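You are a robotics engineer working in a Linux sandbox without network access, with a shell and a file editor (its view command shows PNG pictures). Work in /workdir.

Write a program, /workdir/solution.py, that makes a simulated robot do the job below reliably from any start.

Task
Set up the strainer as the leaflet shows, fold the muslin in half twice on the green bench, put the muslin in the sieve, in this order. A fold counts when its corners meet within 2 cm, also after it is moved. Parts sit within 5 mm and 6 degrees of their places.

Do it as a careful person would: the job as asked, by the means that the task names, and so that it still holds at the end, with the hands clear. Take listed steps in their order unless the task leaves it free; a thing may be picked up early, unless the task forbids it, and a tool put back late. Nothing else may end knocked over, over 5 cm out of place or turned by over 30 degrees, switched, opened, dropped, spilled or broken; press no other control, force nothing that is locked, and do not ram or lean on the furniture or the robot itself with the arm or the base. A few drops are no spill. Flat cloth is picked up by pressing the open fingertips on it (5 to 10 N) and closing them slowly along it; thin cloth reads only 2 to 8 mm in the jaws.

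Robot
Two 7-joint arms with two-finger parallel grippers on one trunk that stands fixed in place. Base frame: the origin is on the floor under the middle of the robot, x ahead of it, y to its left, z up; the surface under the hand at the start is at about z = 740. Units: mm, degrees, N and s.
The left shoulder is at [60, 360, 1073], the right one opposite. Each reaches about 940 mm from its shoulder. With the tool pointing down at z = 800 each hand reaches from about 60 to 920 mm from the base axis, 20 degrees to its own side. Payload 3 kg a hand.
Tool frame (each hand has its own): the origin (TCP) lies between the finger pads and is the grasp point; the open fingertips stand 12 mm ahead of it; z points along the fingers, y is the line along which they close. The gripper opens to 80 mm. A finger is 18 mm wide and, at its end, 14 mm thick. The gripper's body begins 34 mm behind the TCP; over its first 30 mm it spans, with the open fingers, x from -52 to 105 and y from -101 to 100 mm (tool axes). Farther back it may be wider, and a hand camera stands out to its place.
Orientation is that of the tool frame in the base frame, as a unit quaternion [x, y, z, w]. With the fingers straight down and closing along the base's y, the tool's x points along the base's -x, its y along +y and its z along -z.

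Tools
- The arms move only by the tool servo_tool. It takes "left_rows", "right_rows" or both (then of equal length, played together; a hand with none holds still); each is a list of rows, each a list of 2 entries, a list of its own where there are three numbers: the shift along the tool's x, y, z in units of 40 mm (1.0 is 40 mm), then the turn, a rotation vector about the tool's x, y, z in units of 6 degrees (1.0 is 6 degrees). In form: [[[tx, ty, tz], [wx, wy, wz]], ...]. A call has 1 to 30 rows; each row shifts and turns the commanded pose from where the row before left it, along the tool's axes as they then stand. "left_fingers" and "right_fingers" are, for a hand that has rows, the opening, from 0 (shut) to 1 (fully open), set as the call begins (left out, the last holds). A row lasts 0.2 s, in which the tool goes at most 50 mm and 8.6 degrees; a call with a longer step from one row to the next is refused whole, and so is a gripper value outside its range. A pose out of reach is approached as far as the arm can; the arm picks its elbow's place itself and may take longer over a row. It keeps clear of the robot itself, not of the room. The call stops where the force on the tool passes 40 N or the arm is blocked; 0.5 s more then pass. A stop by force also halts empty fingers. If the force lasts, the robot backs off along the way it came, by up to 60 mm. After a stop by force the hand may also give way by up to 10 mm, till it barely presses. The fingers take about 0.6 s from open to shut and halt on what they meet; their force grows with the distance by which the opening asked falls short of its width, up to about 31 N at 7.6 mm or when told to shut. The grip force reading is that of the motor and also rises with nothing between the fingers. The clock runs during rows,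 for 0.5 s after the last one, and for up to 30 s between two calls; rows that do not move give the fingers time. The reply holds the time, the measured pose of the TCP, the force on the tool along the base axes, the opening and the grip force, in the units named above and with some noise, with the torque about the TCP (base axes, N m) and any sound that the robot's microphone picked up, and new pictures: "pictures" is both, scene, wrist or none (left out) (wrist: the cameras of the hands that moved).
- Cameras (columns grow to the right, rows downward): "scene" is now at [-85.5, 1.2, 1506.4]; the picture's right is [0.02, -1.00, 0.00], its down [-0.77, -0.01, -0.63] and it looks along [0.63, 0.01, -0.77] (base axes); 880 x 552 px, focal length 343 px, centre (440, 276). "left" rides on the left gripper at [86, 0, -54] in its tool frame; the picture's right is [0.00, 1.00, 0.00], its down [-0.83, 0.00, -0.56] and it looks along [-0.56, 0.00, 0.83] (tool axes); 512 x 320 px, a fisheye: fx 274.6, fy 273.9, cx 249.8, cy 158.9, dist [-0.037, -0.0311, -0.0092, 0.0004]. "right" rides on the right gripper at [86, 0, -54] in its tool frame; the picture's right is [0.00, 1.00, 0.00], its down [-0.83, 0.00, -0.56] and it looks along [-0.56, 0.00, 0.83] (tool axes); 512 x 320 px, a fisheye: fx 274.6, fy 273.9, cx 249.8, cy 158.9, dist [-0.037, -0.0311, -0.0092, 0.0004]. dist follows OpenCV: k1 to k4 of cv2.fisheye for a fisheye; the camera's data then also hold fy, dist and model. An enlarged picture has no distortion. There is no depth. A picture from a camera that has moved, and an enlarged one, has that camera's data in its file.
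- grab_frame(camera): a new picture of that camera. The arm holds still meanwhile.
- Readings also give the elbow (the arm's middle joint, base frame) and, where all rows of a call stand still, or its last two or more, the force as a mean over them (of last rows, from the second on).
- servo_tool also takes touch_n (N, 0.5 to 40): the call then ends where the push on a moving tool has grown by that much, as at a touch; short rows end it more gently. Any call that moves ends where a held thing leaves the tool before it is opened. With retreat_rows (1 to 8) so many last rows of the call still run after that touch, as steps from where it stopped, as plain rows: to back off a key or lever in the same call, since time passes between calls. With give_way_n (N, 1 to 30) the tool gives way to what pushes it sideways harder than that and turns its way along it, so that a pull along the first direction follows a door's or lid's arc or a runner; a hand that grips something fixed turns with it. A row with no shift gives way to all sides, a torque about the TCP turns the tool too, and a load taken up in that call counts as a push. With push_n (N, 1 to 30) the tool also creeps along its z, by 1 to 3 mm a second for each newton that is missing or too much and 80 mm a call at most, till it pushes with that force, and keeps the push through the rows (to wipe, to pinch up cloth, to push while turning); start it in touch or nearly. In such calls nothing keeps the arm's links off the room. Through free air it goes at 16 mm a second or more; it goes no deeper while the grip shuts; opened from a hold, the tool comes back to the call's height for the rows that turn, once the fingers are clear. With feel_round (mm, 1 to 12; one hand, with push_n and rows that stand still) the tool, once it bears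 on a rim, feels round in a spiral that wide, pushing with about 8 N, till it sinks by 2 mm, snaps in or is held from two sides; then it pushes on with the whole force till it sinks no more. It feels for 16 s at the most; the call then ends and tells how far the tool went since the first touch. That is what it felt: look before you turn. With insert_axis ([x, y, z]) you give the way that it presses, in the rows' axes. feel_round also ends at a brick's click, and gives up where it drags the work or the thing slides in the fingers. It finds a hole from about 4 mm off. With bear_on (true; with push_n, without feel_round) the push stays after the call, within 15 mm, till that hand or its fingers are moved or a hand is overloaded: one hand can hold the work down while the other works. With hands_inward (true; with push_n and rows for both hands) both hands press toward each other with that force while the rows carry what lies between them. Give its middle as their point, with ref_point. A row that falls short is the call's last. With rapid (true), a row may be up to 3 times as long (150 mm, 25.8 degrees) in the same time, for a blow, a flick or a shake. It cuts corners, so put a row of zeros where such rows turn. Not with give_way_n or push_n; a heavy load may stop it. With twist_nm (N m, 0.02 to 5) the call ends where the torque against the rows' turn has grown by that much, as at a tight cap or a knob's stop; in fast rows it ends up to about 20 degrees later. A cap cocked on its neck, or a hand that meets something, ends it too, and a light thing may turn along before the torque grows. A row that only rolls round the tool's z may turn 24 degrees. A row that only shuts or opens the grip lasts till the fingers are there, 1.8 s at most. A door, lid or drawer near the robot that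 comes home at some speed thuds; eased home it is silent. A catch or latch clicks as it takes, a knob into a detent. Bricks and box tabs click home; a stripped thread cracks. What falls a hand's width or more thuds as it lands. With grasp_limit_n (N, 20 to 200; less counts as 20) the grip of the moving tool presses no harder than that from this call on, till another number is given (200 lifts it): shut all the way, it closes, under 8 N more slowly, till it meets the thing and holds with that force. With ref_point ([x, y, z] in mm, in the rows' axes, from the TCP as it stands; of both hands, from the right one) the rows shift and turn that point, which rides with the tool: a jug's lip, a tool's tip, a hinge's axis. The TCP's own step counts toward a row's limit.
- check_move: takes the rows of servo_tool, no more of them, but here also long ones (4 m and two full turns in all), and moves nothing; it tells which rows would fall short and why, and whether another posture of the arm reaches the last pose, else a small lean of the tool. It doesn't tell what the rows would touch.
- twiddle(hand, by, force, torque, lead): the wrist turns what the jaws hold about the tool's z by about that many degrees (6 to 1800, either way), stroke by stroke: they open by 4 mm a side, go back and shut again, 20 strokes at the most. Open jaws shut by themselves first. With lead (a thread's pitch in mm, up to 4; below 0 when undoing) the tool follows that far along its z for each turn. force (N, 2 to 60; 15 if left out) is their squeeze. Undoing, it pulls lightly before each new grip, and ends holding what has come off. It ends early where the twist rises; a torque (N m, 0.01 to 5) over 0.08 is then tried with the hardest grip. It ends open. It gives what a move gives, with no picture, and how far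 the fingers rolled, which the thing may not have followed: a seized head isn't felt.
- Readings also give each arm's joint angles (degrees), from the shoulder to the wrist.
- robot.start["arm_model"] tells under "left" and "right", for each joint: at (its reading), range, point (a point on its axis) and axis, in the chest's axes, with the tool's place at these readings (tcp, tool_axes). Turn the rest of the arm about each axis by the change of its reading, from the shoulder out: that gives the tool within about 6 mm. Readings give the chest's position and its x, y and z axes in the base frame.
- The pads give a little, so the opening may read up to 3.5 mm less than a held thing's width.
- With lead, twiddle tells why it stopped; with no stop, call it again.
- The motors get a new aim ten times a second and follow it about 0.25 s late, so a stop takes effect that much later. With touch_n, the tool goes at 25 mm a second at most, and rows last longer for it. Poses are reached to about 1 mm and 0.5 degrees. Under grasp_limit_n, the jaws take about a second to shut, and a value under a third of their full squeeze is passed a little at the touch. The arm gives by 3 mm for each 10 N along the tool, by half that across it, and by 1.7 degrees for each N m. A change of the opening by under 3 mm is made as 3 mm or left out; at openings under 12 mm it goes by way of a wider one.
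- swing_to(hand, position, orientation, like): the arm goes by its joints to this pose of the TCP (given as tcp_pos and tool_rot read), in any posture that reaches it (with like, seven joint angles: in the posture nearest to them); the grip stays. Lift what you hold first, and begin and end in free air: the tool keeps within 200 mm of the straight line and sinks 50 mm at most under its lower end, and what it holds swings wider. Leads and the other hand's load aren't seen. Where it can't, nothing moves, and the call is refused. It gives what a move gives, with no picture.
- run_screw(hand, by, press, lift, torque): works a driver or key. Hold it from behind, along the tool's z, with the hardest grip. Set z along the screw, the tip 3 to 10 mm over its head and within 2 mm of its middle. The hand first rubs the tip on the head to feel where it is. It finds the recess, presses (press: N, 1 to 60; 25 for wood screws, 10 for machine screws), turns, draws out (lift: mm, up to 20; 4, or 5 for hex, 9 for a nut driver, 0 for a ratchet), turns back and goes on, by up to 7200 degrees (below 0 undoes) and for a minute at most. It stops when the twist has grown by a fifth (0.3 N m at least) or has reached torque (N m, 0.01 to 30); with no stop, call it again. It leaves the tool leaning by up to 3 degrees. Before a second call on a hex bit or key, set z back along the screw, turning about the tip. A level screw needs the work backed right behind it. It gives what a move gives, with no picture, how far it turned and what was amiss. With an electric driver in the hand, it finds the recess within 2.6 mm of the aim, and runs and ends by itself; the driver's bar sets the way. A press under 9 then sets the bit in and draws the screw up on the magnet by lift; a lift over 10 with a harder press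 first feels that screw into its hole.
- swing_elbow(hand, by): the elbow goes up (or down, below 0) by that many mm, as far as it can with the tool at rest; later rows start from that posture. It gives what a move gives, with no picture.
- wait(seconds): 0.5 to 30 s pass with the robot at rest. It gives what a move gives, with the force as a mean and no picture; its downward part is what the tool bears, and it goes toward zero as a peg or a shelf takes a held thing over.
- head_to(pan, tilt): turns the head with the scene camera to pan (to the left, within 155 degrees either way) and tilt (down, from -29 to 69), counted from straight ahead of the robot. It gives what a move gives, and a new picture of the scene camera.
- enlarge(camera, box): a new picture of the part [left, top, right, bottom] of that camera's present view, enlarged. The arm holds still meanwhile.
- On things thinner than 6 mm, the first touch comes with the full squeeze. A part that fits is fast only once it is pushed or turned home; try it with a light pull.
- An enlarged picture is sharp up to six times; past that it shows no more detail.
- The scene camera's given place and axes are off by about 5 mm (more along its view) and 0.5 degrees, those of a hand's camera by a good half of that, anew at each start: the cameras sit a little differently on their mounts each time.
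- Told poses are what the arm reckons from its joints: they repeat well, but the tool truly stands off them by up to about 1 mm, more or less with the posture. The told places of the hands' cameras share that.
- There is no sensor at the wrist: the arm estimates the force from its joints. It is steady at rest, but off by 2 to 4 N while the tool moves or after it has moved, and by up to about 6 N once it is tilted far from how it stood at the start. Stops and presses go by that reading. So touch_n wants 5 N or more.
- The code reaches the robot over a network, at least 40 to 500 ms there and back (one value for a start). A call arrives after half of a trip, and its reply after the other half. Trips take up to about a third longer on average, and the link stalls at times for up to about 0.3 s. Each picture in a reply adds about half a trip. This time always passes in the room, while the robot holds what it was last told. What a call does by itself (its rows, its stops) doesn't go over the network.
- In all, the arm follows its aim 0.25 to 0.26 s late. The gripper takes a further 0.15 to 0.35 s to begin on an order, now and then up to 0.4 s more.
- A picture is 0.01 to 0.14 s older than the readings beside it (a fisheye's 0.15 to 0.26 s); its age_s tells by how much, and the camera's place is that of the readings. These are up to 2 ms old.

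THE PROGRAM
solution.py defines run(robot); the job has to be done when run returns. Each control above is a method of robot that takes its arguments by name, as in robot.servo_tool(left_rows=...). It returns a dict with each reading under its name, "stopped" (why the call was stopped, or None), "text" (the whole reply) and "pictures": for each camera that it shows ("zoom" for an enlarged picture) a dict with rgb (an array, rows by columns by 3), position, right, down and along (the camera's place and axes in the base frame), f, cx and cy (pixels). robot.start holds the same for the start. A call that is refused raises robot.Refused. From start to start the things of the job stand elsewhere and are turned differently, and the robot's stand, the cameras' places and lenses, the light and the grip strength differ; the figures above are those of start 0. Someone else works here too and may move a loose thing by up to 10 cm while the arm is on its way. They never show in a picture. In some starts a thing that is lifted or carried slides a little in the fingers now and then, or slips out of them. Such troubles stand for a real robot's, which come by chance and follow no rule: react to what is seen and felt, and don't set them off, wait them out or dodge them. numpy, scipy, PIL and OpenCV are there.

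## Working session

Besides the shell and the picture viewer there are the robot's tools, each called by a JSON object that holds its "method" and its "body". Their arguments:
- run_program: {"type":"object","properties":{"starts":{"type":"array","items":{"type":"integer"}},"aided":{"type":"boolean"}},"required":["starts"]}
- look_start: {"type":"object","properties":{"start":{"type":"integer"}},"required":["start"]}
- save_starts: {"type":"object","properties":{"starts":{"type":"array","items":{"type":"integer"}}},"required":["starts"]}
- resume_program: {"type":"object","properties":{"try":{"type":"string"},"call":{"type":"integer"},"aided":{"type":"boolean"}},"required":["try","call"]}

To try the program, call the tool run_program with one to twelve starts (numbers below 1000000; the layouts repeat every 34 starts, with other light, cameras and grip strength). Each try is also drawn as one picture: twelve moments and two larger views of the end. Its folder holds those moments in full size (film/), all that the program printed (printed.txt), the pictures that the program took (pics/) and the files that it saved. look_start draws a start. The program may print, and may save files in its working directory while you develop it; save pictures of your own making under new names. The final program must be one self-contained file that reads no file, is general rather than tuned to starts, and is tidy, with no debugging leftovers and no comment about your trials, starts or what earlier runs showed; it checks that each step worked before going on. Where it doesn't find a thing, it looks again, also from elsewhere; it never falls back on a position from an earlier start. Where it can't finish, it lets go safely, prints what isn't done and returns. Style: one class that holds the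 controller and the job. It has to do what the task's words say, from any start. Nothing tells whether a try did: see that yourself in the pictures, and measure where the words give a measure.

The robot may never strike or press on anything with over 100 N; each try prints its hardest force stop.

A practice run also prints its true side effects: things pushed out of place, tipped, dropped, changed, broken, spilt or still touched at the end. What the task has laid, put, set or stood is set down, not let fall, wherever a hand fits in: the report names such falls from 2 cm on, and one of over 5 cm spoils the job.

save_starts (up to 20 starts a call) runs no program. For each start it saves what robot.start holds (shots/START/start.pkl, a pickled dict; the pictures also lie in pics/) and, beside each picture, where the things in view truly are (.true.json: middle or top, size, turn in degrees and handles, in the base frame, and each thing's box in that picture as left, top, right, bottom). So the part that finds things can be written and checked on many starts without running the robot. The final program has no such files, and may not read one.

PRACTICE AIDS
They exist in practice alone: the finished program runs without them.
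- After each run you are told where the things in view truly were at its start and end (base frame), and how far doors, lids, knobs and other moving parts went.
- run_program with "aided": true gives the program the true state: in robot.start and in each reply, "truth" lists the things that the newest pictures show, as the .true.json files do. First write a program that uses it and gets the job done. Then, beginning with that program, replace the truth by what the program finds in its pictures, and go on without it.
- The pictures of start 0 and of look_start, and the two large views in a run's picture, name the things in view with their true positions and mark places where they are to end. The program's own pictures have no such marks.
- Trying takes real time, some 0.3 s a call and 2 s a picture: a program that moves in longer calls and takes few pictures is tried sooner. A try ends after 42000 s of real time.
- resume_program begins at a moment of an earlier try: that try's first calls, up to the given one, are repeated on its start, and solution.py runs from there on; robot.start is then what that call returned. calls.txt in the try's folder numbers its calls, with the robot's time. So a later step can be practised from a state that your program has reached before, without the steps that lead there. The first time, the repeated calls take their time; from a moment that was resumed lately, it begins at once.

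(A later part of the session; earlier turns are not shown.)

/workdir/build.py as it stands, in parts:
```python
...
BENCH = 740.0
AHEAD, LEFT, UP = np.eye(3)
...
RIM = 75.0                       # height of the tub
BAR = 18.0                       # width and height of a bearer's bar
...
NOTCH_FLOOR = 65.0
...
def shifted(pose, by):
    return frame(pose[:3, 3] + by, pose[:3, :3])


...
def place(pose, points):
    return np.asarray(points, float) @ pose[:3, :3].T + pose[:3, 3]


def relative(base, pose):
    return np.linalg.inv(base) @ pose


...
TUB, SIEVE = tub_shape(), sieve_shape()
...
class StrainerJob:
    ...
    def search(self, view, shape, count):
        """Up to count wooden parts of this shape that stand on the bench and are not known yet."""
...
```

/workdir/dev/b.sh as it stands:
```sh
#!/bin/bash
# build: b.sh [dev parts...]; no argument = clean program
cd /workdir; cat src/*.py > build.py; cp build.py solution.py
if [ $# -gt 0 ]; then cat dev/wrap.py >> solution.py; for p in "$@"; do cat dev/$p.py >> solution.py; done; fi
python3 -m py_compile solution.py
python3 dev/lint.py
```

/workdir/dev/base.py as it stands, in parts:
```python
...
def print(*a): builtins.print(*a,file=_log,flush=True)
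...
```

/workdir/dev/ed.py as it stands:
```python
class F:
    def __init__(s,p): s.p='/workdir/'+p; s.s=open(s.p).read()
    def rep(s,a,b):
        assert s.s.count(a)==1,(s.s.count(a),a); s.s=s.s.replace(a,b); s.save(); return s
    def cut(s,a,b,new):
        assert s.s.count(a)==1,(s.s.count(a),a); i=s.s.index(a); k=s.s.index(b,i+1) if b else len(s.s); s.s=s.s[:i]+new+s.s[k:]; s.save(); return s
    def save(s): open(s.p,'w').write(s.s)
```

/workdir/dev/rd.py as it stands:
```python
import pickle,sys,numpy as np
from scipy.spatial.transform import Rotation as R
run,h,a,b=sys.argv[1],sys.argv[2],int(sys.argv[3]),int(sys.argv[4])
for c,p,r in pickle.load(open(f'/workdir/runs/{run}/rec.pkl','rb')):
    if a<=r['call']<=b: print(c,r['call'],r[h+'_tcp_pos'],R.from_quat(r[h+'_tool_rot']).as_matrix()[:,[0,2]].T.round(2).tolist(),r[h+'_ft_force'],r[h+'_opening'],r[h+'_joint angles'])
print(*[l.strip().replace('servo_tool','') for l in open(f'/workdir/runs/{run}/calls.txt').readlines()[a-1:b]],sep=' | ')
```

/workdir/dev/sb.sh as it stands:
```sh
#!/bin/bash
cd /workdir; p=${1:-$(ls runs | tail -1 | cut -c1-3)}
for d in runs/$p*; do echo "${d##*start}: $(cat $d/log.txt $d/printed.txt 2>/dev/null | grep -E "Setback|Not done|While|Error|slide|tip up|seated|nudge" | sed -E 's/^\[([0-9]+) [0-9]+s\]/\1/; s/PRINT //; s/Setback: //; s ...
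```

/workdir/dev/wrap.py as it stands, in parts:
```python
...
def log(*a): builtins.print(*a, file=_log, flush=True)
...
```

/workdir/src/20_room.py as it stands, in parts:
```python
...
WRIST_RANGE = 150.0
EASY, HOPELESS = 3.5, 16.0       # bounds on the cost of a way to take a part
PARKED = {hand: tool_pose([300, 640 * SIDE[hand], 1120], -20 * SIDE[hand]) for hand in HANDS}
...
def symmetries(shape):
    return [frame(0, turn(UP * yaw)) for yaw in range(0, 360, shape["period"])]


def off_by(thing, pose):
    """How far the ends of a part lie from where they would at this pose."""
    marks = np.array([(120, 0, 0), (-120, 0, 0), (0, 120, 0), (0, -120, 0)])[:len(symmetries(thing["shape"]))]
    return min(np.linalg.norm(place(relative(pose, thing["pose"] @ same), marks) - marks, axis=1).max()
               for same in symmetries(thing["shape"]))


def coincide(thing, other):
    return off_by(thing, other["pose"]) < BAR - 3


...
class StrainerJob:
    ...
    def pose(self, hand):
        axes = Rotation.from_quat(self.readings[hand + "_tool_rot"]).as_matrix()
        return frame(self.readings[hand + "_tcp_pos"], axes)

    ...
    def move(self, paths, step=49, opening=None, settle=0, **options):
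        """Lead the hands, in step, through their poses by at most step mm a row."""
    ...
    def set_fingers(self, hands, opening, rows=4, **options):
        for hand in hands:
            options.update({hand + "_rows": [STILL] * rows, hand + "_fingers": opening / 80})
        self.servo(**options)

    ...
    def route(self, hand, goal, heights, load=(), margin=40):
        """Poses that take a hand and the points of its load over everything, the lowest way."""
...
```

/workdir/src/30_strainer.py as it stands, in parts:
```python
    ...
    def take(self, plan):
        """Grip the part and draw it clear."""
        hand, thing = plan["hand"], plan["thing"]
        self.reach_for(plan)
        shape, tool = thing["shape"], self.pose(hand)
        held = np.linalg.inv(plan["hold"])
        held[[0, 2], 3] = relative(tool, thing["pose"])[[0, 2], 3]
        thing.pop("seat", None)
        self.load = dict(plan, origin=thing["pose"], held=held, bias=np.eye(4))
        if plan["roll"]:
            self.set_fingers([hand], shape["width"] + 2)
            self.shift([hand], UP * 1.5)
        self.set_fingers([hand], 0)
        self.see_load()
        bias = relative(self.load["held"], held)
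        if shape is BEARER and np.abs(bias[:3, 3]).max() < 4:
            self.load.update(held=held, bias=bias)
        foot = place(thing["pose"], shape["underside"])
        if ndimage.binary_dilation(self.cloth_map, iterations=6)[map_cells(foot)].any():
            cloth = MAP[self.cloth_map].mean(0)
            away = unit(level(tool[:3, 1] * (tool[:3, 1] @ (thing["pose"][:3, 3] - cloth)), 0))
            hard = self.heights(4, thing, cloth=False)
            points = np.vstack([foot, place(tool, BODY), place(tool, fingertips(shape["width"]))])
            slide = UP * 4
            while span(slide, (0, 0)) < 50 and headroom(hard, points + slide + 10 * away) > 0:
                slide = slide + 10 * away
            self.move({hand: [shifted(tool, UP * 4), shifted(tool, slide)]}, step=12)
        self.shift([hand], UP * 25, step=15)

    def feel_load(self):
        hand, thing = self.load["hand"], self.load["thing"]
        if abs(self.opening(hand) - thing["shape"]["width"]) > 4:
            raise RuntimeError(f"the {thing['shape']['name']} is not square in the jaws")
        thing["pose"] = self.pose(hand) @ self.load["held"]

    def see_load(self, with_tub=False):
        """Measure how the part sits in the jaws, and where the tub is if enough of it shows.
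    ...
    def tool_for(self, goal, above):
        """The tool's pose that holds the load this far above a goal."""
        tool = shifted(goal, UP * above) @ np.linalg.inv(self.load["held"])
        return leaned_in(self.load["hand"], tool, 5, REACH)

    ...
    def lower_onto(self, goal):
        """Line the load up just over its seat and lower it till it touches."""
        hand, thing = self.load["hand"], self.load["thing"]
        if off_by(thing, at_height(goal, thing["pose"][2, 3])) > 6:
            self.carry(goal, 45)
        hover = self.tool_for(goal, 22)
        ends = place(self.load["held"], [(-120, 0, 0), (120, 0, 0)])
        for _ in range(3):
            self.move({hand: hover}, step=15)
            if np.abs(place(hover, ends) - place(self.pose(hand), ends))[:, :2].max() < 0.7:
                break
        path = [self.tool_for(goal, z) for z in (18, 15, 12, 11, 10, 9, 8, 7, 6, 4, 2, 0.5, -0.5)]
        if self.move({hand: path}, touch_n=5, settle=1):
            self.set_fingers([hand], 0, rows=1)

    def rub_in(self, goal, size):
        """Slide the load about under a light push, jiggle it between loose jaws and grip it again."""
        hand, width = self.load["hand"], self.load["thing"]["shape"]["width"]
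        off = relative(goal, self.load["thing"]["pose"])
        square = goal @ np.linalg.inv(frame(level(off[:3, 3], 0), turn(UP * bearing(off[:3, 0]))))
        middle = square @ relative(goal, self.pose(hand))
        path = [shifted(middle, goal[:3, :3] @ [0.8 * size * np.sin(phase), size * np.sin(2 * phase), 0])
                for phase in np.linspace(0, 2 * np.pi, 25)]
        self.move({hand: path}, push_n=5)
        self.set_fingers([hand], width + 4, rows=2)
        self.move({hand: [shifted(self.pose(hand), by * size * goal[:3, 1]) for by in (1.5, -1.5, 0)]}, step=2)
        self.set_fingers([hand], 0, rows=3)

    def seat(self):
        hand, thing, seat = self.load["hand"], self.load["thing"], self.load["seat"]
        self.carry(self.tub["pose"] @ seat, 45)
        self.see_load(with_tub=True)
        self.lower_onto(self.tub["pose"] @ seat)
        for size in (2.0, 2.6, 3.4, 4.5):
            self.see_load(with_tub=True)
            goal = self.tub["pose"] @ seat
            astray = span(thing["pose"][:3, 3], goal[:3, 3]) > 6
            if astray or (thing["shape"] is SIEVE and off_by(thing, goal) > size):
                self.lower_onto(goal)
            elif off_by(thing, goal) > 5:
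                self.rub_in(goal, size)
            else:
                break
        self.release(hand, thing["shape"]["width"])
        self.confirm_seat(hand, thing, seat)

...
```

```bash
cd /workdir && python3 - <<'E'
exec(open('/workdir/dev/ed.py').read())
F('src/30_strainer.py').rep('''        hand, thing = self.load["hand"], self.load["thing"]
        load = place(self.load["held"], thing["shape"]["underside"])
        path = self.route(hand, self.tool_for(goal, above), self.heights(12, thing), load, margin=22)
        self.move({hand: path}, settle=2)
''','''        """Take the load over a goal, low but with room for a bearer to tilt in the jaws over the tub."""
        hand, thing = self.load["hand"], self.load["thing"]
        load, heights = place(self.load["held"], thing["shape"]["underside"]), self.heights(12, thing)
        if thing["shape"] is not SIEVE:
            heights[heights > BENCH + NOTCH_FLOOR] += 20
        self.move({hand: self.route(hand, self.tool_for(goal, above), heights, load, margin=22)}, settle=2)
''').rep('''        """Slide the load about under a light push, jiggle it between loose jaws and grip it again."""
        hand, width = self.load["hand"], self.load["thing"]["shape"]["width"]
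        off = relative(goal, self.load["thing"]["pose"])
''','''        """Slide the bearer about under a light push; if an end stays up, jiggle it between loose jaws."""
        hand, bearer = self.load["hand"], self.load["thing"]
        off = relative(goal, bearer["pose"])
''').rep('''        self.set_fingers([hand], width + 4, rows=2)
        self.move({hand: [shifted(self.pose(hand), by * size * goal[:3, 1]) for by in (1.5, -1.5, 0)]}, step=2)
        self.set_fingers([hand], 0, rows=3)
''','''        self.see_load()
        if perched(bearer, goal):
            self.set_fingers([hand], BAR + 4, rows=2)
            path = [shifted(self.pose(hand), by * size * goal[:3, 1] + 2 * UP) for by in (1.5, -1.5, 0)]
            self.move({hand: path}, step=2)
            self.set_fingers([hand], 0, rows=3)
''').rep('''            elif off_by(thing, goal) > 5:
                self.rub_in''','''            elif perched(thing, goal):
                self.rub_in''').rep('''        ends = place(self.load["held"], [(-120, 0, 0), (120, 0, 0)])
''','''        ends = place(self.load["held"], MARKS[:2])
''')
F('src/20_room.py').rep('''    marks = np.array([(120, 0, 0), (-120, 0, 0), (0, 120, 0), (0, -120, 0)])[:len(symmetries(thing["shape"]))]
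''','''    marks = MARKS[:len(symmetries(thing["shape"]))]
''').rep('''def coincide(thing, other):''','''def perched(bearer, seat):
    """Whether an end of the bearer stands on the tub's rim rather than in its notch."""
    return place(relative(seat, bearer["pose"]), MARKS[:2])[:, 2].max() > (RIM - NOTCH_FLOOR) / 2


def coincide(thing, other):''').rep('''EASY, HOPELESS =''','''MARKS = np.array([(120, 0, 0), (-120, 0, 0), (0, 120, 0), (0, -120, 0)])    # the ends of a part
EASY, HOPELESS =''')
E
dev/b.sh full; sed -n '/front/,$p' runs/122_start4105/log.txt | grep -v survey | cut -c1-150; python3 dev/rd.py 122_start4105 left 292 312; cat src/40_muslin.py
```

```text
[208 358s] front 259.9 252.0
[211 364s] cloth [[324,102],[412,-204],[721,-123],[632,184]] a0.98 m5 s12 
[222 388s] cloth [[353,217],[341,-92],[660,-114],[672,205]] a0.97 m9 s11 
[231 411s]   jaws [7.4, 2.2]
[231 411s] PRINT Setback: the muslin is not in the jaws as it should be
[237 424s] cloth [[356,215],[342,-88],[656,-114],[674,197]] a0.94 m13 s18 
[250 448s] cloth [[353,210],[359,-102],[677,-98],[671,219]] a0.95 m6 s9 
[259 468s]   jaws [2.2, 2.2]
[268 497s] cloth [[256,137],[236,-19],[555,-22],[568,138]] a0.49 m14 s9 
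[289 533s]   jaws [2.2]
[295 547s] cloth [[430,142],[408,-17],[560,-22],[570,136]] a0.24 m14 s12 
[301 558s] STOP stopped in row 12 (left hand): the force on the tool passed its limit at 40 N (the readings are from after the stop); th
[301 561s] PRINT Setback: stopped in row 12 (left hand): the force on the tool passed its limit at 40 N (the readings are from after the stop); the co
[305 568s] cloth [[432,135],[400,-21],[550,-38],[572,118]] a0.24 m13 s13 
[321 611s] cloth [[244,51],[226,-100],[384,-122],[410,26]] a0.25 m7 s8 
[321 611s]   overhang 29
[343 645s]   jaws [3.1]
[346 655s]   jaws [3.1]
[355 680s] inspect 12
[358 687s] PRINT The job is done.
[359 687s] END
scene 294 [300.4, 640.3, 1120.2] [[-0.94, 0.34, -0.0], [0.0, -0.0, -1.0]] [0.1, -0.7, -1.1] 40.3 [-49.2, -34.0, -0.1, 144.0, 0.0, 69.9, -69.4]
scene 295 [300.4, 640.3, 1120.2] [[-0.94, 0.34, -0.0], [0.0, -0.0, -1.0]] [0.1, -0.7, -1.1] 40.3 [-49.2, -34.0, -0.1, 144.0, 0.0, 69.9, -69.4]
left 298 [499.3, 164.4, 778.1] [[0.07, 0.97, 0.24], [0.02, 0.24, -0.97]] [1.0, -2.0, 0.2] 80.0 [-9.3, 30.3, 32.9, 131.9, -51.6, 38.7, -27.9]
scene 304 [300.0, 639.1, 1120.2] [[-0.94, 0.34, 0.0], [0.0, 0.0, -1.0]] [0.5, 0.5, -2.1] 80.0 [-49.9, -34.1, 0.5, 144.1, 0.3, 70.0, -69.7]
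scene 305 [300.0, 639.1, 1120.2] [[-0.94, 0.34, 0.0], [0.0, 0.0, -1.0]] [0.5, 0.5, -2.1] 80.0 [-49.9, -34.1, 0.5, 144.1, 0.3, 70.0, -69.7]
left 308 [503.8, 152.0, 779.1] [[0.14, 0.96, 0.24], [0.03, 0.24, -0.97]] [1.7, 0.0, -1.9] 80.0 [-9.5, 31.5, 34.4, 130.5, -53.5, 39.5, -30.2]
292 542.5 s  | 293 547.4 s swing_to | 294 547.6 s enlarge | 295 548.3 s enlarge | 296 553.7 s  | 297 555.3 s  | 298 555.6 s grab_frame | 299 556.8 s  | 300 558.4 s  | 301 561.4 s  | 302 563.1 s  | 303 567.7 s  | 304 567.9 s enlarge | 305 568.6 s enlarge | 306 573.7 s  | 307 575.4 s  | 308 575.6 s grab_frame | 309 576.9 s  | 310 578.5 s  | 311 585.2 s  | 312 592.0 s 

    # ------------------------------------------------------------ the muslin

    def feel_front(self):
        """Find the bench's front edge with a light touch of the fingers."""
        start = tip_pose((self.area[0, 0] - 18, 0), -12, 0)
        self.travel({"right": shifted(start, UP * 60)}, opening=0)
        self.move({"right": start}, step=20)
        if not self.shift(["right"], [50, 0, 0], step=3, touch_n=5):
            raise RuntimeError("the bench's edge was not felt")
        self.front = self.pose("right")[0, 3] + 9
        self.move({"right": [start, shifted(start, UP * 80)]})
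        return True

    def trace_cloth(self, low, high, inside):
        """Map the muslin within a rectangle from the head, given a point of it; gives its corners."""
        view = self.zoom(low, high)
        grid = ground_grid(low, high, 1.5, BENCH + 2)
        in_sight = np.isinf(cast(view, grid.reshape(-1, 3), self.things())[0]).reshape(grid.shape[:2])
        region = cloth_region(view, grid, in_sight, tuple(((inside - low)[:2] / 1.5).astype(int)), self.front)
        if not region.any():
            raise RuntimeError("the muslin is not to be seen")
        self.cloth = {"points": grid[region], "area": region.sum() * 1.5 ** 2,
                      "inner": grid[np.round(ndimage.distance_transform_edt(region)) == 12],
                      "outer": grid[(np.round(ndimage.distance_transform_edt(~region)) == 14)
                                    & (colours_at(view, grid) == GREEN) & (grid[..., 0] > self.front)]}
        return four_corners(grid[region] - UP * 2)

    def see_cloth(self):
        if not self.cloth_map.any():
            raise RuntimeError("the muslin is not to be seen")
        points = MAP[self.cloth_map]
        depth = ndimage.distance_transform_edt(self.cloth_map)[self.cloth_map]
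        return self.trace_cloth(points.min(0) - 60, points.max(0) + 60, points[depth.argmax()])

    def folded_to(self, corners, size):
        """Whether the muslin has this size, with no layer standing out by 2 cm."""
        return misshape(corners, size) < 25 and sticking_out(self.cloth["points"], corners) < 20

    def overhang(self, y):
        points = self.cloth["points"]
        return self.front - points[np.abs(points[:, 1] - y) < 9, 0].min(initial=np.inf)

    def see_cloth_again(self, hand):
        """See that the muslin under the hand lies as it did."""
        view = self.look(hand)
        for ring, wrong in (("inner", GREEN), ("outer", CREAM)):
            points = self.cloth[ring]
            points = points[np.linalg.norm(points - level(self.pose(hand)[:3, 3]), axis=1) < 130]
            points = points[np.isinf(cast(view, points, view["hand"])[0])]
            low, high = (colours_at(view, points + UP * z) for z in (0, 25))
            if ((low == wrong) & (high == wrong)).sum() > 0.35 * (low != UNSEEN).sum() + 10:
                raise RuntimeError("the muslin is not where it was seen")

    def come_to_cloth(self, goals, opening):
        """Bring the hands close over their goals and look once more."""
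        self.travel({hand: shifted(goal, UP * 90) for hand, goal in goals.items()}, opening=opening)
        self.move({hand: shifted(goal, UP * 25) for hand, goal in goals.items()}, step=30, settle=1)
        for hand in goals:
            self.see_cloth_again(hand)

    def feel_cloth(self, hands, most=14.0):
        if any(not 1.2 < self.opening(hand) < most for hand in hands):
            raise RuntimeError("the muslin is not in the jaws as it should be")

    def work_place(self, y=35.0):
        """The middle of the place where the muslin is folded: at this y if the strainer leaves room."""
        tub = place(self.tub["pose"], SQUARE * 250)
        return np.array([max(self.front, 335) + 178, max(tub[:, 1].max() + 265, y), BENCH])

    def drag_poses(self, hand, strokes):
        """Poses of the shut fingertips along the first of the strokes for which they have room."""
        heights = self.heights(12, cloth=False)
        for stroke, lean, yaw in product(strokes, (0, 15), (60, 30, 0, 90, -30, 120, -60, 150)):
            poses = [leaned_in(hand, tip_pose(point, 0, -yaw * SIDE[hand], heading(120) * lean))
                     for point in np.linspace(*stroke, 4)]
            if all(in_reach(hand, pose) and headroom(heights, place(pose, BODY)) > 5 for pose in poses):
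                return poses
        return []

    def drag(self, left_strokes, right_strokes):
        """Press a fingertip of each hand on the muslin and slide it; one alone where they would meet."""
        left, right = self.drag_poses("left", left_strokes), self.drag_poses("right", right_strokes)
        if any(min(span(a[:3, 3], b[:3, 3]), span(wrist(a), wrist(b))) < 230 for a, b in zip(left, right)):
            right = []
        paths = {hand: path for hand, path in zip(HANDS, (left, right)) if path}
        if not paths:
            raise RuntimeError("there is no room for a hand at the muslin")
        for hand in paths:
            self.swing_in(hand, tool_pose([600, 200 * SIDE[hand], 960], -45 * SIDE[hand]))
        self.come_to_cloth({hand: path[0] for hand, path in paths.items()}, 0)
        self.move({hand: shifted(path[0], UP * 5) for hand, path in paths.items()}, step=12)
        self.set_fingers(paths, 0, push_n=5)
        self.move({hand: shifted(path[-1], UP * (self.pose(hand)[2, 3] - path[0][2, 3]))
                   for hand, path in paths.items()}, step=8, push_n=5)
        self.shift(paths, UP * 90, step=25)

    def spread(self, corners):
        """Draw the next two corners to their places in the open square."""
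        inward = unit(unit(np.roll(corners, 1, 0) - corners) + unit(np.roll(corners, -1, 0) - corners))
        places = oblong(self.work_place(), OPEN)
        self.drag(*([(corners[i] + inset * inward[i], places[i] - inset * unit(SQUARE[i]))
                     for inset in (22, 45, 70, 100, 130)] for i in next(self.pulls)))

    def fold_once(self, corners):
        """Pinch the muslin up by its middle line and lay it down doubled, one end over the edge."""
        middle, yaw = corners.mean(0), bearing(corners[2:].mean(0) - corners[:2].mean(0))
        along, across, _ = ((self.cloth["points"] - middle) @ turn(UP * yaw)).T
        bulge = along[np.abs(across) < 20].mean()
        middle = middle + bulge * heading(yaw) + 2 * heading(yaw - 90)
        pair = partial(hand_pair, np.clip((middle[0] - 595) / 5, 0, 12))
        self.travel({"left": leaned_in("left", tip_pose(middle + [200, 200, 0], 200, -120)),
                     "right": pair(middle, 200, 60)["right"]})
        self.come_to_cloth(pair(middle, 0, yaw), 56)
        self.move(pair(middle, 6, yaw), step=12)
        self.set_fingers(HANDS, 56, rows=6, push_n=8)
        self.set_fingers(HANDS, 0, push_n=8)
        self.set_fingers(HANDS, 0, rows=2)
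        self.feel_cloth(HANDS, most=3.1)
        lane = self.work_place(np.interp(self.front, (425, 460), (35, -40)))[1]
        end = np.array([self.front - self.ledge + (CLOTH + bulge) / 2, lane + 58, 0])
        self.move(in_step([pair(middle, 165, yaw), pair(end - 200 * LEFT, 165)]), step=20)
        self.move(in_step([pair(end - 200 * (1 - share) * LEFT, height, 0, 13.6 * share)
                           for share, height in laying_arc(148, 10)]), step=15)
        self.move(in_step([pair(end, 10, 0, 15)] * 4 + [pair(end + 60 * LEFT, 16, 0, 15)]),
                  opening=40, step=10)
        self.shift(HANDS, UP * 130, step=25)

    def slide_strip(self, corners):
        """Bring the doubled muslin's end back over the edge by its crease, where the layers cannot part."""
        along = unit(corners[2:].sum(0) - corners[:2].sum(0))
        marks = [(300, -11, 0), (30, -11, 0)]
        goal = level((self.front - self.ledge + (corners[0] - corners[1]) @ along, self.work_place()[1] + 78))
        far, near = zip(place(frame(corners[0], turn(UP * bearing(along))), marks), goal + marks)
        self.drag([far], [near])

    def scoop(self, spot, inset, layers, onward):
        """Slip a finger in from the right under the layers that overhang the bench, and take them onward.

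        The flatter the pad, the better it lifts them, but a near bench leaves the arm little room.
        """
        beside = spot - (inset + 24) * LEFT
        self.swing_in("right", tool_pose([520, 100, 980], 90))
        self.move({"right": [tip_pose((500, spot[1] + 80), 68, 90), scoop_pose(beside, -6, 45, 10, 80)]},
                  opening=80, settle=1)
        self.see_cloth_again("right")
        for tilt in range(45, 24, -2):
            dip = min(80 * np.sin(np.radians(tilt)) - 10, 35)
            under = [scoop_pose(point, -6, height, tilt, 80)
                     for point, height in ((beside, 20), (beside, -dip), (spot, -dip))]
            raised, shut = scoop_pose(spot, -3, 0, tilt, 80), scoop_pose(spot, -1, 7, tilt - 3)
            if self.can_follow("right", [*under, raised, shut, *onward]):
                break
        else:
            raise RuntimeError("there is no room for the hand before the bench")
        self.move({"right": under[0]}, step=12)
        if self.move({"right": under[1:]}, step=12, touch_n=15):
            raise RuntimeError("the hand met something before the bench")
        self.move({"right": raised}, step=6)
        for opening in (68, 56, 44, 32, 20):
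            closing = scoop_pose(spot, -2, 6 - opening / 14, tilt - 3, opening)
            self.move({"right": [self.pose("right"), closing]}, opening=opening)
        self.move({"right": shut}, opening=0, settle=4)
        if self.opening("right") < layers * LAYER:
            self.set_fingers(["right"], 80)
            self.ledge = min(self.ledge + 8, OVERHANG + 16)
            raise RuntimeError("not all layers of the muslin are in the jaws")
        self.move({"right": onward}, step=15)
        self.feel_cloth(["right"])

    def fold_again(self, corners):
        """Take the overhanging end over to the far end, so low that its curl keeps the corners up."""
        spot = level((self.front, corners[1, 1] + END_GRIP))
        skew = np.clip(0.2 * (corners[[1, 2], 0].sum() - corners[[0, 3], 0].sum()), -8, 8)
        hem = self.front - corners[1, 0] - 2
        way = corners[2] - hem * AHEAD + (END_GRIP + 3) * heading(90 + skew) - spot
        flip = [tip_pose(spot + share * way, height, 90 + share * skew, (lean, -9 * share ** 0.5, 0))
                for share, height, lean in FOLDING_OVER]
        self.scoop(spot, END_GRIP, 2, [leaned_in("right", pose, reach=REACH - 4) for pose in flip])
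        self.set_fingers(["right"], 38, rows=5)
        self.shift(["right"], UP * 130, step=25)

    def push_round(self, middle):
        """Push the packet with the fingers' flanks, curving toward the robot, till it overhangs."""
        course = self.open_side
        behind = 5 - ((self.cloth["points"] - middle) @ heading(course)).min()
        path = [pushing_pose(middle, behind + 18, course)]
        while path[-1][0, 3] > self.front + CLOTH / 2 - 12:
            path.append(pushing_pose(middle, CLOTH / 4, course))
            course += np.clip(wrap(177 - course), -2.5, 2.5)
            middle = middle + 5 * heading(course)
        self.come_to_cloth({"left": path[0]}, 80)
        self.move({"left": shifted(path[0], UP * 3)}, step=12)
        self.set_fingers(["left"], 80, push_n=4)
        self.move({"left": path[::2] + path[-1:]}, step=4.5, push_n=4)
        self.open_side = course
        inside = level((self.front + 40, middle[1]))
        for _ in range(4):
            corners = self.trace_cloth(inside - [100, 130, 0], inside + [20, 130, 0], inside)
            missing = self.ledge + 4 - self.overhang(corners[1, 1] + CORNER_GRIP)
            if missing < 2:
                break
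            self.shift(["left"], -AHEAD * min(missing, 12), step=4, push_n=4)
        self.move({"left": [shifted(self.pose("left"), by) for by in ([1, 0, 4], [15, 0, 8], [15, 0, 120])]})

    def ways_into_sieve(self):
        """Paths that lay the hanging packet on the mesh along a diagonal, lowest corner first."""
        mesh = place(self.sieve["pose"], UP * MESH)
        heights = self.heights(10, self.sieve)
        ways = []
        for yaw, side in product(bearing(self.sieve["pose"][:3, 0]) + np.arange(0, 360, 90), (1, -1)):
            end = mesh + 75 * heading(yaw + side * (90 + HANG))
            yaw -= 4 * (1 + side)
            course = heading(yaw + side * (90 + HANG))
            way = [hanging_pose(end - short * course, mesh[2] - BENCH + above, yaw, roll, side, lean * course)
                   for short, above, roll, lean in LAYING_IN]
            strain = max(stretch_of("right", pose) for pose in way) - (REACH - 25)
            way = [leaned_in("right", pose, 20) for pose in way]
            if all(in_reach("right", pose) for pose in way):
                cramped = min(headroom(heights, place(pose, BODY)) for pose in way) < 0
                twist = abs(wrist_turn("right", way[0]) - 60)
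                ways.append((1000 * cramped - 40 * side + max(strain, 0) + twist / 9, way))
        return [way for _, way in sorted(ways, key=lambda way: way[0])]

    def lay_in_sieve(self, spot):
        """Take the packet by its open side, next to its four corners, and lay it on the mesh."""
        lift = [hanging_pose(spot + ahead * heading(HANG), height, 90, roll, 1, lean * AHEAD)
                for ahead, height, roll, lean in LIFTING_OFF]
        self.scoop(spot, CORNER_GRIP, 4, lift)
        way = next((way for way in self.ways_into_sieve() if self.can_follow("right", way)), None)
        if way is None:
            raise RuntimeError("the sieve is out of reach")
        hem = place(np.linalg.inv(way[0]), way[0][:3, 3] + lattice((-50, 50), (-50, 50), (-200, -200), 25))
        route = self.route("right", way[0], self.heights(0), hem, 10)
        self.move({"right": [leaned_in("right", pose, reach=REACH - 3) for pose in route]}, step=25, settle=3)
        self.feel_cloth(["right"])
        self.move({"right": way[1:]}, step=15)
        self.set_fingers(["right"], 36, rows=5)
        self.shift(["right"], UP * 130, step=15)

    def muslin_step(self):
        """Make the move that the look of the muslin calls for. Tells whether that laid it in the sieve."""
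        if not self.build_step():
            return False
        corners = self.see_cloth()
        middle, yaw = corners.mean(0), yaw_of(corners)
        if self.folded_to(corners, PACKET):
            self.open_side += wrap(yaw - self.open_side, 90)
            spot = level((self.front, corners[1, 1] + CORNER_GRIP))
            if abs(wrap(180 - self.open_side)) < 20 and self.overhang(spot[1]) > self.ledge - 3:
                self.lay_in_sieve(spot)
                return True
            self.push_round(middle)
        elif self.folded_to(corners, STRIP):
            if abs(yaw) < 12 and -6 < self.front - self.ledge - corners[1, 0] < 14:
                self.fold_again(corners)
            else:
                self.slide_strip(corners)
        elif misshape(corners, OPEN) < 9 and abs(yaw) < 8 and span(middle, self.work_place()) < 20:
            self.fold_once(corners)
        else:
            self.spread(corners)
        return False

    def inspect(self):
        """See from all round that the muslin lies folded on the mesh, and that the strainer still stands."""
        grid = place(self.sieve["pose"], ground_grid((-107, -107), (107, 107), 1.5, MESH + 3))
        points = grid.reshape(-1, 3)
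        votes = np.zeros(len(points))
        for view in self.look_round({"right": place(self.sieve["pose"], UP * 20)}):
            depth = cast(view, points, [self.sieve] + view["hand"])[0]
            in_sight = depth > np.linalg.norm(points - camera_pose(view)[:3, 3], axis=1)
            in_sight &= colours_at(view, points) != UNSEEN
            light = ndimage.minimum_filter(rgb_at(view, grid)[..., 0], 3).ravel()
            votes += in_sight * np.sign(light - 0.7 * np.percentile(light[in_sight], 75))
        pale = votes.reshape(grid.shape[:2]) > 0
        packet = grid[ndimage.binary_opening(pale, np.ones((3, 3)), iterations=3)]
        if len(packet) < 100 or misshape(four_corners(packet * [1, 1, 0] + UP * BENCH), PACKET) > 30:
            raise RuntimeError("the muslin does not lie neatly in the sieve")
        return self.build_step()
```

{"method": "run_program", "body": {"starts": [5100,5101,5102,5103,5104,5105,5106,5107,5108,5109,5110,5111]}}

```text
start 5100: the program ran to its end; ended at 511 s after 286 calls; force stops 0; side effects: none; picture: runs/127_start5100/film.png
truly, at the start (base frame, mm): straining tub middle [554.0, -413.0, 777.0], turned 18.0 degrees; wooden bearer middle [400.0, 216.0, 759.0], turned -91.0 degrees; wooden bearer middle [351.0, -52.0, 759.0], turned -86.0 degrees; wooden bearer middle [363.0, -492.0, 759.0], turned 87.0 degrees; sieve middle [610.0, 241.0, 758.0], turned -105.0 degrees; muslin middle [567.0, -97.0, 750.0], its own corners [[417.0, -2.0, 741.0], [474.0, -237.0, 741.0], [684.0, -193.0, 741.0], [659.0, 52.0, 741.0]], 57% lying open; green bench top [670.0, -100.0, 740.0], turned -90.0 degrees; sieve top [610.0, 241.0, 744.0], turned -105.0 degrees
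truly, at the end (base frame, mm): straining tub middle [554.0, -412.0, 777.0], turned 18.0 degrees; wooden bearer middle [554.0, -412.0, 814.0], turned -162.0 degrees; wooden bearer middle [577.0, -484.0, 814.0], turned -162.0 degrees; wooden bearer middle [529.0, -341.0, 814.0], turned 18.0 degrees; sieve middle [556.0, -414.0, 841.0], turned -162.0 degrees; muslin middle [539.0, -428.0, 831.0], its own corners [[480.0, -514.0, 830.0], [485.0, -517.0, 830.0], [481.0, -518.0, 829.0], [481.0, -518.0, 828.0]], 28% lying open; green bench top [670.0, -100.0, 740.0], turned -90.0 degrees; sieve top [556.0, -414.0, 827.0], turned 18.0 degrees

start 5101: the program ran to its end; ended at 432 s after 223 calls; force stops 0; side effects: none; picture: runs/127_start5101/film.png
truly, at the start (base frame, mm): straining tub middle [766.0, -485.0, 777.0], turned -72.0 degrees; wooden bearer middle [467.0, 253.0, 759.0], turned -91.0 degrees; wooden bearer middle [476.0, -67.0, 759.0], turned -88.0 degrees; wooden bearer middle [516.0, -384.0, 759.0], turned -90.0 degrees; sieve middle [691.0, 249.0, 758.0], turned 43.0 degrees; muslin middle [678.0, -108.0, 740.0], its own corners [[482.0, 24.0, 741.0], [545.0, -293.0, 741.0], [863.0, -237.0, 741.0], [800.0, 80.0, 741.0]], 100% lying open; green bench top [770.0, -100.0, 740.0], turned -90.0 degrees; sieve top [691.0, 249.0, 744.0], turned 43.0 degrees
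truly, at the end (base frame, mm): straining tub middle [765.0, -484.0, 777.0], turned -72.0 degrees; wooden bearer middle [836.0, -459.0, 814.0], turned -72.0 degrees; wooden bearer middle [694.0, -506.0, 814.0], turned 109.0 degrees; wooden bearer middle [766.0, -483.0, 814.0], turned -72.0 degrees; sieve middle [765.0, -483.0, 841.0], turned 18.0 degrees; muslin middle [752.0, -498.0, 831.0], its own corners [[692.0, -579.0, 830.0], [694.0, -578.0, 830.0], [692.0, -588.0, 829.0], [693.0, -584.0, 828.0]], 27% lying open; green bench top [770.0, -100.0, 740.0], turned -90.0 degrees; sieve top [765.0, -483.0, 827.0], turned -72.0 degrees

start 5102: the program ran to its end; ended at 541 s after 271 calls; force stops 0; side effects: none; picture: runs/127_start5102/film.png
truly, at the start (base frame, mm): straining tub middle [615.0, -385.0, 777.0], turned -19.0 degrees; wooden bearer middle [444.0, 285.0, 759.0], turned 95.0 degrees; wooden bearer middle [385.0, -25.0, 759.0], turned -93.0 degrees; wooden bearer middle [391.0, -322.0, 759.0], turned -92.0 degrees; sieve middle [636.0, 266.0, 758.0], turned -85.0 degrees; muslin middle [579.0, -69.0, 740.0], its own corners [[400.0, 84.0, 741.0], [427.0, -238.0, 741.0], [750.0, -217.0, 741.0], [722.0, 105.0, 741.0]], 100% lying open; green bench top [670.0, -50.0, 740.0], turned -90.0 degrees; sieve top [636.0, 266.0, 744.0], turned -85.0 degrees; leaflet middle [887.0, -76.0, 873.0], turned -91.0 degrees
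truly, at the end (base frame, mm): straining tub middle [615.0, -385.0, 777.0], turned -19.0 degrees; wooden bearer middle [592.0, -456.0, 814.0], turned -19.0 degrees; wooden bearer middle [616.0, -384.0, 814.0], turned 161.0 degrees; wooden bearer middle [639.0, -314.0, 814.0], turned -19.0 degrees; sieve middle [615.0, -384.0, 841.0], turned -19.0 degrees; muslin middle [621.0, -409.0, 831.0], its own corners [[655.0, -510.0, 830.0], [656.0, -507.0, 829.0], [655.0, -507.0, 828.0], [653.0, -507.0, 828.0]], 27% lying open; green bench top [670.0, -50.0, 740.0], turned -90.0 degrees; sieve top [615.0, -384.0, 827.0], turned -19.0 degrees

start 5103: the program ran to its end; ended at 846 s after 458 calls; force stops 1, the hardest at 40 N; side effects: none; picture: runs/127_start5103/film.png
truly, at the start (base frame, mm): straining tub middle [687.0, -312.0, 777.0], turned 0.0 degrees; wooden bearer middle [439.0, 432.0, 759.0], turned 92.0 degrees; wooden bearer middle [394.0, 100.0, 759.0], turned -91.0 degrees; wooden bearer middle [468.0, -277.0, 759.0], turned -117.0 degrees; sieve middle [609.0, 371.0, 758.0], turned 2.0 degrees; muslin middle [617.0, 53.0, 750.0], its own corners [[467.0, 148.0, 741.0], [524.0, -87.0, 741.0], [734.0, -44.0, 741.0], [709.0, 202.0, 741.0]], 57% lying open; green bench top [720.0, 50.0, 740.0], turned -90.0 degrees; sieve top [609.0, 371.0, 744.0], turned 2.0 degrees; leaflet middle [948.0, 42.0, 873.0], turned -95.0 degrees
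truly, at the end (base frame, mm): straining tub middle [688.0, -314.0, 777.0], turned 0.0 degrees; wooden bearer middle [689.0, -239.0, 814.0], turned 0.0 degrees; wooden bearer middle [688.0, -313.0, 814.0], turned 180.0 degrees; wooden bearer middle [686.0, -388.0, 814.0], turned 180.0 degrees; sieve middle [689.0, -314.0, 841.0], turned -90.0 degrees; muslin middle [691.0, -333.0, 831.0], its own corners [[754.0, -417.0, 830.0], [756.0, -414.0, 830.0], [766.0, -417.0, 829.0], [760.0, -412.0, 828.0]], 27% lying open; green bench top [720.0, 50.0, 740.0], turned -90.0 degrees; sieve top [689.0, -314.0, 827.0], turned 0.0 degrees

start 5104: the program ran to its end; ended at 556 s after 270 calls; force stops 0; side effects: none; picture: runs/127_start5104/film.png
truly, at the start (base frame, mm): straining tub middle [641.0, -323.0, 777.0], turned -108.0 degrees; wooden bearer middle [436.0, 335.0, 759.0], turned -83.0 degrees; wooden bearer middle [413.0, 22.0, 759.0], turned -98.0 degrees; wooden bearer middle [433.0, -307.0, 759.0], turned 92.0 degrees; sieve middle [644.0, 362.0, 758.0], turned 53.0 degrees; muslin middle [664.0, 8.0, 740.0], its own corners [[470.0, 142.0, 741.0], [529.0, -175.0, 741.0], [847.0, -123.0, 741.0], [788.0, 195.0, 741.0]], 100% lying open; green bench top [720.0, 0.0, 740.0], turned -90.0 degrees; sieve top [644.0, 362.0, 744.0], turned 53.0 degrees
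truly, at the end (base frame, mm): straining tub middle [641.0, -323.0, 777.0], turned -108.0 degrees; wooden bearer middle [640.0, -323.0, 814.0], turned -108.0 degrees; wooden bearer middle [712.0, -347.0, 814.0], turned -108.0 degrees; wooden bearer middle [570.0, -299.0, 814.0], turned -109.0 degrees; sieve middle [641.0, -323.0, 841.0], turned -18.0 degrees; muslin middle [655.0, -348.0, 831.0], its own corners [[682.0, -447.0, 830.0], [690.0, -445.0, 829.0], [686.0, -446.0, 828.0], [681.0, -446.0, 828.0]], 27% lying open; green bench top [720.0, 0.0, 740.0], turned -90.0 degrees; sieve top [641.0, -323.0, 827.0], turned -108.0 degrees

start 5105: the program ran to its end; ended at 468 s after 245 calls; force stops 0; side effects: none; picture: runs/127_start5105/film.png
truly, at the start (base frame, mm): straining tub middle [643.0, -455.0, 777.0], turned -106.0 degrees; wooden bearer middle [400.0, 319.0, 759.0], turned 88.0 degrees; wooden bearer middle [382.0, -30.0, 759.0], turned -93.0 degrees; wooden bearer middle [427.0, -324.0, 759.0], turned -79.0 degrees; sieve middle [583.0, 252.0, 758.0], turned 167.0 degrees; muslin middle [567.0, -47.0, 750.0], its own corners [[417.0, 48.0, 741.0], [474.0, -187.0, 741.0], [684.0, -143.0, 741.0], [659.0, 102.0, 741.0]], 57% lying open; green bench top [670.0, -50.0, 740.0], turned -90.0 degrees; sieve top [583.0, 252.0, 744.0], turned 167.0 degrees; leaflet middle [904.0, -44.0, 873.0], turned -90.0 degrees
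truly, at the end (base frame, mm): straining tub middle [641.0, -454.0, 777.0], turned -106.0 degrees; wooden bearer middle [568.0, -434.0, 814.0], turned 74.0 degrees; wooden bearer middle [713.0, -476.0, 814.0], turned -106.0 degrees; wooden bearer middle [641.0, -454.0, 814.0], turned 74.0 degrees; sieve middle [642.0, -455.0, 841.0], turned 164.0 degrees; muslin middle [639.0, -469.0, 832.0], its own corners [[686.0, -557.0, 831.0], [690.0, -557.0, 830.0], [687.0, -570.0, 829.0], [689.0, -563.0, 828.0]], 28% lying open; green bench top [670.0, -50.0, 740.0], turned -90.0 degrees; sieve top [642.0, -455.0, 827.0], turned -106.0 degrees

start 5106: the program ran to its end; ended at 642 s after 347 calls; force stops 0; side effects: none; picture: runs/127_start5106/film.png
truly, at the start (base frame, mm): straining tub middle [636.0, -352.0, 777.0], turned 82.0 degrees; wooden bearer middle [385.0, 365.0, 759.0], turned 94.0 degrees; wooden bearer middle [385.0, -21.0, 759.0], turned -96.0 degrees; wooden bearer middle [432.0, -399.0, 759.0], turned 93.0 degrees; sieve middle [568.0, 367.0, 758.0], turned -92.0 degrees; muslin middle [550.0, 24.0, 740.0], its own corners [[362.0, 165.0, 741.0], [409.0, -151.0, 741.0], [729.0, -112.0, 741.0], [678.0, 208.0, 741.0]], 100% lying open; green bench top [670.0, 0.0, 740.0], turned -90.0 degrees; sieve top [568.0, 367.0, 744.0], turned -92.0 degrees; leaflet middle [873.0, 77.0, 873.0], turned -80.0 degrees
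truly, at the end (base frame, mm): straining tub middle [636.0, -352.0, 777.0], turned 82.0 degrees; wooden bearer middle [710.0, -363.0, 814.0], turned 82.0 degrees; wooden bearer middle [636.0, -352.0, 814.0], turned -98.0 degrees; wooden bearer middle [561.0, -341.0, 814.0], turned 82.0 degrees; sieve middle [637.0, -352.0, 841.0], turned 172.0 degrees; muslin middle [655.0, -373.0, 831.0], its own corners [[701.0, -463.0, 830.0], [707.0, -459.0, 830.0], [707.0, -463.0, 829.0], [701.0, -461.0, 828.0]], 27% lying open; green bench top [670.0, 0.0, 740.0], turned -90.0 degrees; sieve top [637.0, -352.0, 827.0], turned 82.0 degrees

start 5107: the program ran to its end; ended at 499 s after 255 calls; force stops 0; side effects: none; picture: runs/127_start5107/film.png
truly, at the start (base frame, mm): straining tub middle [584.0, -418.0, 777.0], turned 122.0 degrees; wooden bearer middle [442.0, 334.0, 759.0], turned -94.0 degrees; wooden bearer middle [443.0, -79.0, 759.0], turned -87.0 degrees; wooden bearer middle [623.0, -195.0, 759.0], turned 0.0 degrees; sieve middle [603.0, 350.0, 758.0], turned -90.0 degrees; muslin middle [617.0, 3.0, 750.0], its own corners [[467.0, 98.0, 741.0], [524.0, -136.0, 741.0], [734.0, -93.0, 741.0], [709.0, 152.0, 741.0]], 57% lying open; green bench top [720.0, 0.0, 740.0], turned -90.0 degrees; sieve top [603.0, 350.0, 744.0], turned -90.0 degrees
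truly, at the end (base frame, mm): straining tub middle [585.0, -418.0, 777.0], turned 123.0 degrees; wooden bearer middle [521.0, -458.0, 814.0], turned 123.0 degrees; wooden bearer middle [648.0, -376.0, 814.0], turned 123.0 degrees; wooden bearer middle [585.0, -417.0, 814.0], turned 122.0 degrees; sieve middle [586.0, -417.0, 841.0], turned -57.0 degrees; muslin middle [579.0, -439.0, 831.0], its own corners [[539.0, -535.0, 830.0], [544.0, -539.0, 830.0], [544.0, -539.0, 829.0], [543.0, -538.0, 828.0]], 28% lying open; green bench top [720.0, 0.0, 740.0], turned -90.0 degrees; sieve top [586.0, -417.0, 827.0], turned 123.0 degrees

start 5108: the program ran to its end; ended at 498 s after 319 calls; force stops 0; side effects: none; picture: runs/127_start5108/film.png
truly, at the start (base frame, mm): straining tub middle [562.0, -428.0, 777.0], turned 161.0 degrees; wooden bearer middle [338.0, 210.0, 759.0], turned -85.0 degrees; wooden bearer middle [321.0, -109.0, 759.0], turned -78.0 degrees; wooden bearer middle [312.0, -434.0, 759.0], turned -88.0 degrees; sieve middle [558.0, 233.0, 758.0], turned 116.0 degrees; muslin middle [573.0, -99.0, 740.0], its own corners [[391.0, 51.0, 741.0], [423.0, -270.0, 741.0], [745.0, -245.0, 741.0], [713.0, 77.0, 741.0]], 100% lying open; green bench top [620.0, -100.0, 740.0], turned -90.0 degrees; sieve top [558.0, 233.0, 744.0], turned 116.0 degrees
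truly, at the end (base frame, mm): straining tub middle [563.0, -428.0, 777.0], turned 161.0 degrees; wooden bearer middle [564.0, -428.0, 814.0], turned 161.0 degrees; wooden bearer middle [539.0, -500.0, 814.0], turned 161.0 degrees; wooden bearer middle [588.0, -357.0, 814.0], turned 161.0 degrees; sieve middle [562.0, -429.0, 841.0], turned -19.0 degrees; muslin middle [540.0, -436.0, 831.0], its own corners [[442.0, -470.0, 830.0], [442.0, -472.0, 829.0], [441.0, -470.0, 829.0], [442.0, -467.0, 828.0]], 27% lying open; green bench top [620.0, -100.0, 740.0], turned -90.0 degrees; sieve top [562.0, -429.0, 827.0], turned 161.0 degrees

start 5109: the program ran to its end; ended at 474 s after 257 calls; force stops 0; side effects: none; picture: runs/127_start5109/film.png
truly, at the start (base frame, mm): straining tub middle [756.0, -397.0, 777.0], turned 119.0 degrees; wooden bearer middle [452.0, 373.0, 759.0], turned -70.0 degrees; wooden bearer middle [436.0, -8.0, 759.0], turned -96.0 degrees; wooden bearer middle [499.0, -254.0, 759.0], turned -92.0 degrees; sieve middle [667.0, 384.0, 758.0], turned -167.0 degrees; muslin middle [635.0, -10.0, 740.0], its own corners [[459.0, 146.0, 741.0], [479.0, -173.0, 741.0], [802.0, -161.0, 741.0], [781.0, 162.0, 741.0]], 100% lying open; green bench top [720.0, 0.0, 740.0], turned -90.0 degrees; sieve top [667.0, 384.0, 744.0], turned -167.0 degrees
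truly, at the end (base frame, mm): straining tub middle [758.0, -395.0, 777.0], turned 120.0 degrees; wooden bearer middle [693.0, -433.0, 814.0], turned 120.0 degrees; wooden bearer middle [823.0, -358.0, 814.0], turned 120.0 degrees; wooden bearer middle [757.0, -395.0, 814.0], turned 120.0 degrees; sieve middle [759.0, -394.0, 841.0], turned -150.0 degrees; muslin middle [749.0, -416.0, 831.0], its own corners [[705.0, -515.0, 830.0], [707.0, -515.0, 829.0], [705.0, -508.0, 828.0], [703.0, -501.0, 828.0]], 28% lying open; green bench top [720.0, 0.0, 740.0], turned -90.0 degrees; sieve top [759.0, -394.0, 827.0], turned 120.0 degrees

start 5110: the program ran to its end; ended at 636 s after 344 calls; force stops 0; side effects: none; picture: runs/127_start5110/film.png
truly, at the start (base frame, mm): straining tub middle [751.0, -448.0, 777.0], turned 117.0 degrees; wooden bearer middle [489.0, 422.0, 759.0], turned 81.0 degrees; wooden bearer middle [438.0, -5.0, 759.0], turned -91.0 degrees; wooden bearer middle [517.0, -384.0, 759.0], turned 81.0 degrees; sieve middle [687.0, 338.0, 758.0], turned 10.0 degrees; muslin middle [667.0, 3.0, 750.0], its own corners [[517.0, 98.0, 741.0], [574.0, -137.0, 741.0], [784.0, -94.0, 741.0], [759.0, 152.0, 741.0]], 57% lying open; green bench top [770.0, 0.0, 740.0], turned -90.0 degrees; sieve top [687.0, 338.0, 744.0], turned 10.0 degrees
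truly, at the end (base frame, mm): straining tub middle [751.0, -449.0, 777.0], turned 117.0 degrees; wooden bearer middle [684.0, -483.0, 814.0], turned -63.0 degrees; wooden bearer middle [818.0, -415.0, 814.0], turned 117.0 degrees; wooden bearer middle [751.0, -449.0, 814.0], turned -63.0 degrees; sieve middle [752.0, -450.0, 841.0], turned 27.0 degrees; muslin middle [748.0, -469.0, 831.0], its own corners [[701.0, -564.0, 832.0], [706.0, -564.0, 829.0], [702.0, -561.0, 829.0], [703.0, -559.0, 828.0]], 27% lying open; green bench top [770.0, 0.0, 740.0], turned -90.0 degrees; sieve top [752.0, -450.0, 827.0], turned 117.0 degrees

start 5111: the program ran to its end; ended at 486 s after 251 calls; force stops 0; side effects: none; picture: runs/127_start5111/film.png
truly, at the start (base frame, mm): straining tub middle [671.0, -499.0, 777.0], turned 38.0 degrees; wooden bearer middle [419.0, 245.0, 759.0], turned -92.0 degrees; wooden bearer middle [439.0, -148.0, 759.0], turned -85.0 degrees; wooden bearer middle [391.0, -390.0, 759.0], turned -91.0 degrees; sieve middle [612.0, 247.0, 758.0], turned -8.0 degrees; muslin middle [617.0, -97.0, 750.0], its own corners [[467.0, -2.0, 741.0], [524.0, -236.0, 741.0], [734.0, -193.0, 741.0], [709.0, 52.0, 741.0]], 57% lying open; green bench top [720.0, -100.0, 740.0], turned -90.0 degrees; sieve top [612.0, 247.0, 744.0], turned -8.0 degrees
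truly, at the end (base frame, mm): straining tub middle [670.0, -498.0, 777.0], turned 39.0 degrees; wooden bearer middle [623.0, -439.0, 814.0], turned -141.0 degrees; wooden bearer middle [670.0, -498.0, 814.0], turned -141.0 degrees; wooden bearer middle [716.0, -557.0, 814.0], turned -141.0 degrees; sieve middle [671.0, -498.0, 841.0], turned -51.0 degrees; muslin middle [667.0, -524.0, 831.0], its own corners [[639.0, -619.0, 831.0], [642.0, -620.0, 829.0], [643.0, -626.0, 828.0], [640.0, -624.0, 828.0]], 27% lying open; green bench top [720.0, -100.0, 740.0], turned -90.0 degrees; sieve top [671.0, -498.0, 827.0], turned 39.0 degrees
```

```bash
cd /workdir && cat > dev/rubs.py <<'E'
import glob,re,collections,sys,numpy as np
C=collections.Counter()
for f in sorted(glob.glob(f'/workdir/runs/{sys.argv[1]}*/log.txt')):
    ev=[]; prev=None
    for l in open(f):
        m=re.search(r'survey \[\s*(\d+)\s+(-?\d+)',l)
        if m:
            p=np.array([int(m[1]),int(m[2])]); d=p-(p if prev is None else prev); prev=p
            n=sum(' rub ' in e for e in ev)
            if ev and 'bearer' in ev[0] and 'take' in ev[0] and not ev[0].rstrip().endswith(']'): C[n]+=1
            if n>1 or np.linalg.norm(d)>4: print(f.split('/')[3],d); print(*['     '+re.sub(r' +',' ',e.strip())[:110] for e in ev],sep='\n')
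            ev=[]
        else: ev.append(l)
print(C)
E
dev/sb.sh; python3 dev/rubs.py 127
```

```text
5100: 50 DROP;81 the bearer is not square in the jaws;170   seated [ 1.2 -1.5  0.1] [-0.3 -0.  -0. ] m0.97;
5101: 118   seated [1.9 1.  0.1] [ 0.  0. -0.] m0.97;
5102: 53 DROP;165   seated [ 1.8 -0.4  0. ] [ 0.1  0.  -0. ] m0.98;
5103: 158   NOT seated [ 2.1 -1.8 -0. ] [-0. -0.  0.] m0.97;160 nudge right [-2.1  1.8  0. ];174   seated [ 0.1  0.3 -0. ] [ 0.1 -0.   0. ] m0.94;407 (left hand): the force on the tool passed its limit at 40 N;
5104: 128   seated [-0.4 -0.5  0. ] [-0.1 -0.   0. ] m0.97;169 pinch;
5105: 128   seated [ 0.4 -0.5 -0.1] [ 0.1  0.  -0. ] m0.97;
5106: 25 DROP;56 DROP;138 tip up;161 the bearer is not where it was seen;243   seated [-0.2  0.1  0. ] [-0.2 -0.   0. ] m0.97;
5107: 140   seated [ 0.8 -0.6  0.1] [0.2 0.  0. ] m0.96;
5108: 162   NOT seated [ 5.4 -1.7  6.1] [ 0.4 -2.4 -0. ] m0.98;202   seated [-0.7 -0.9  0. ] [ 0.2 -0.   0. ] m0.95;
5109: 152   seated [ 1.  -0.4  0.1] [-0.1  0.   0. ] m0.98;
5110: 71 DROP;172   NOT seated [2.3 1.6 0.1] [-0.1  0.   0. ] m0.94;174 nudge right [ 2.6 -1.5 -0.1];188   seated [-0.2  0.5  0.1] [-0.1  0.   0. ] m0.92;229 pinch;
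5111: 46 the bearer is not where it was seen;135   seated [1.3 0.8 0.1] [ 0.1 -0.  -0. ] m0.97;
Counter({1: 22, 0: 21})
```

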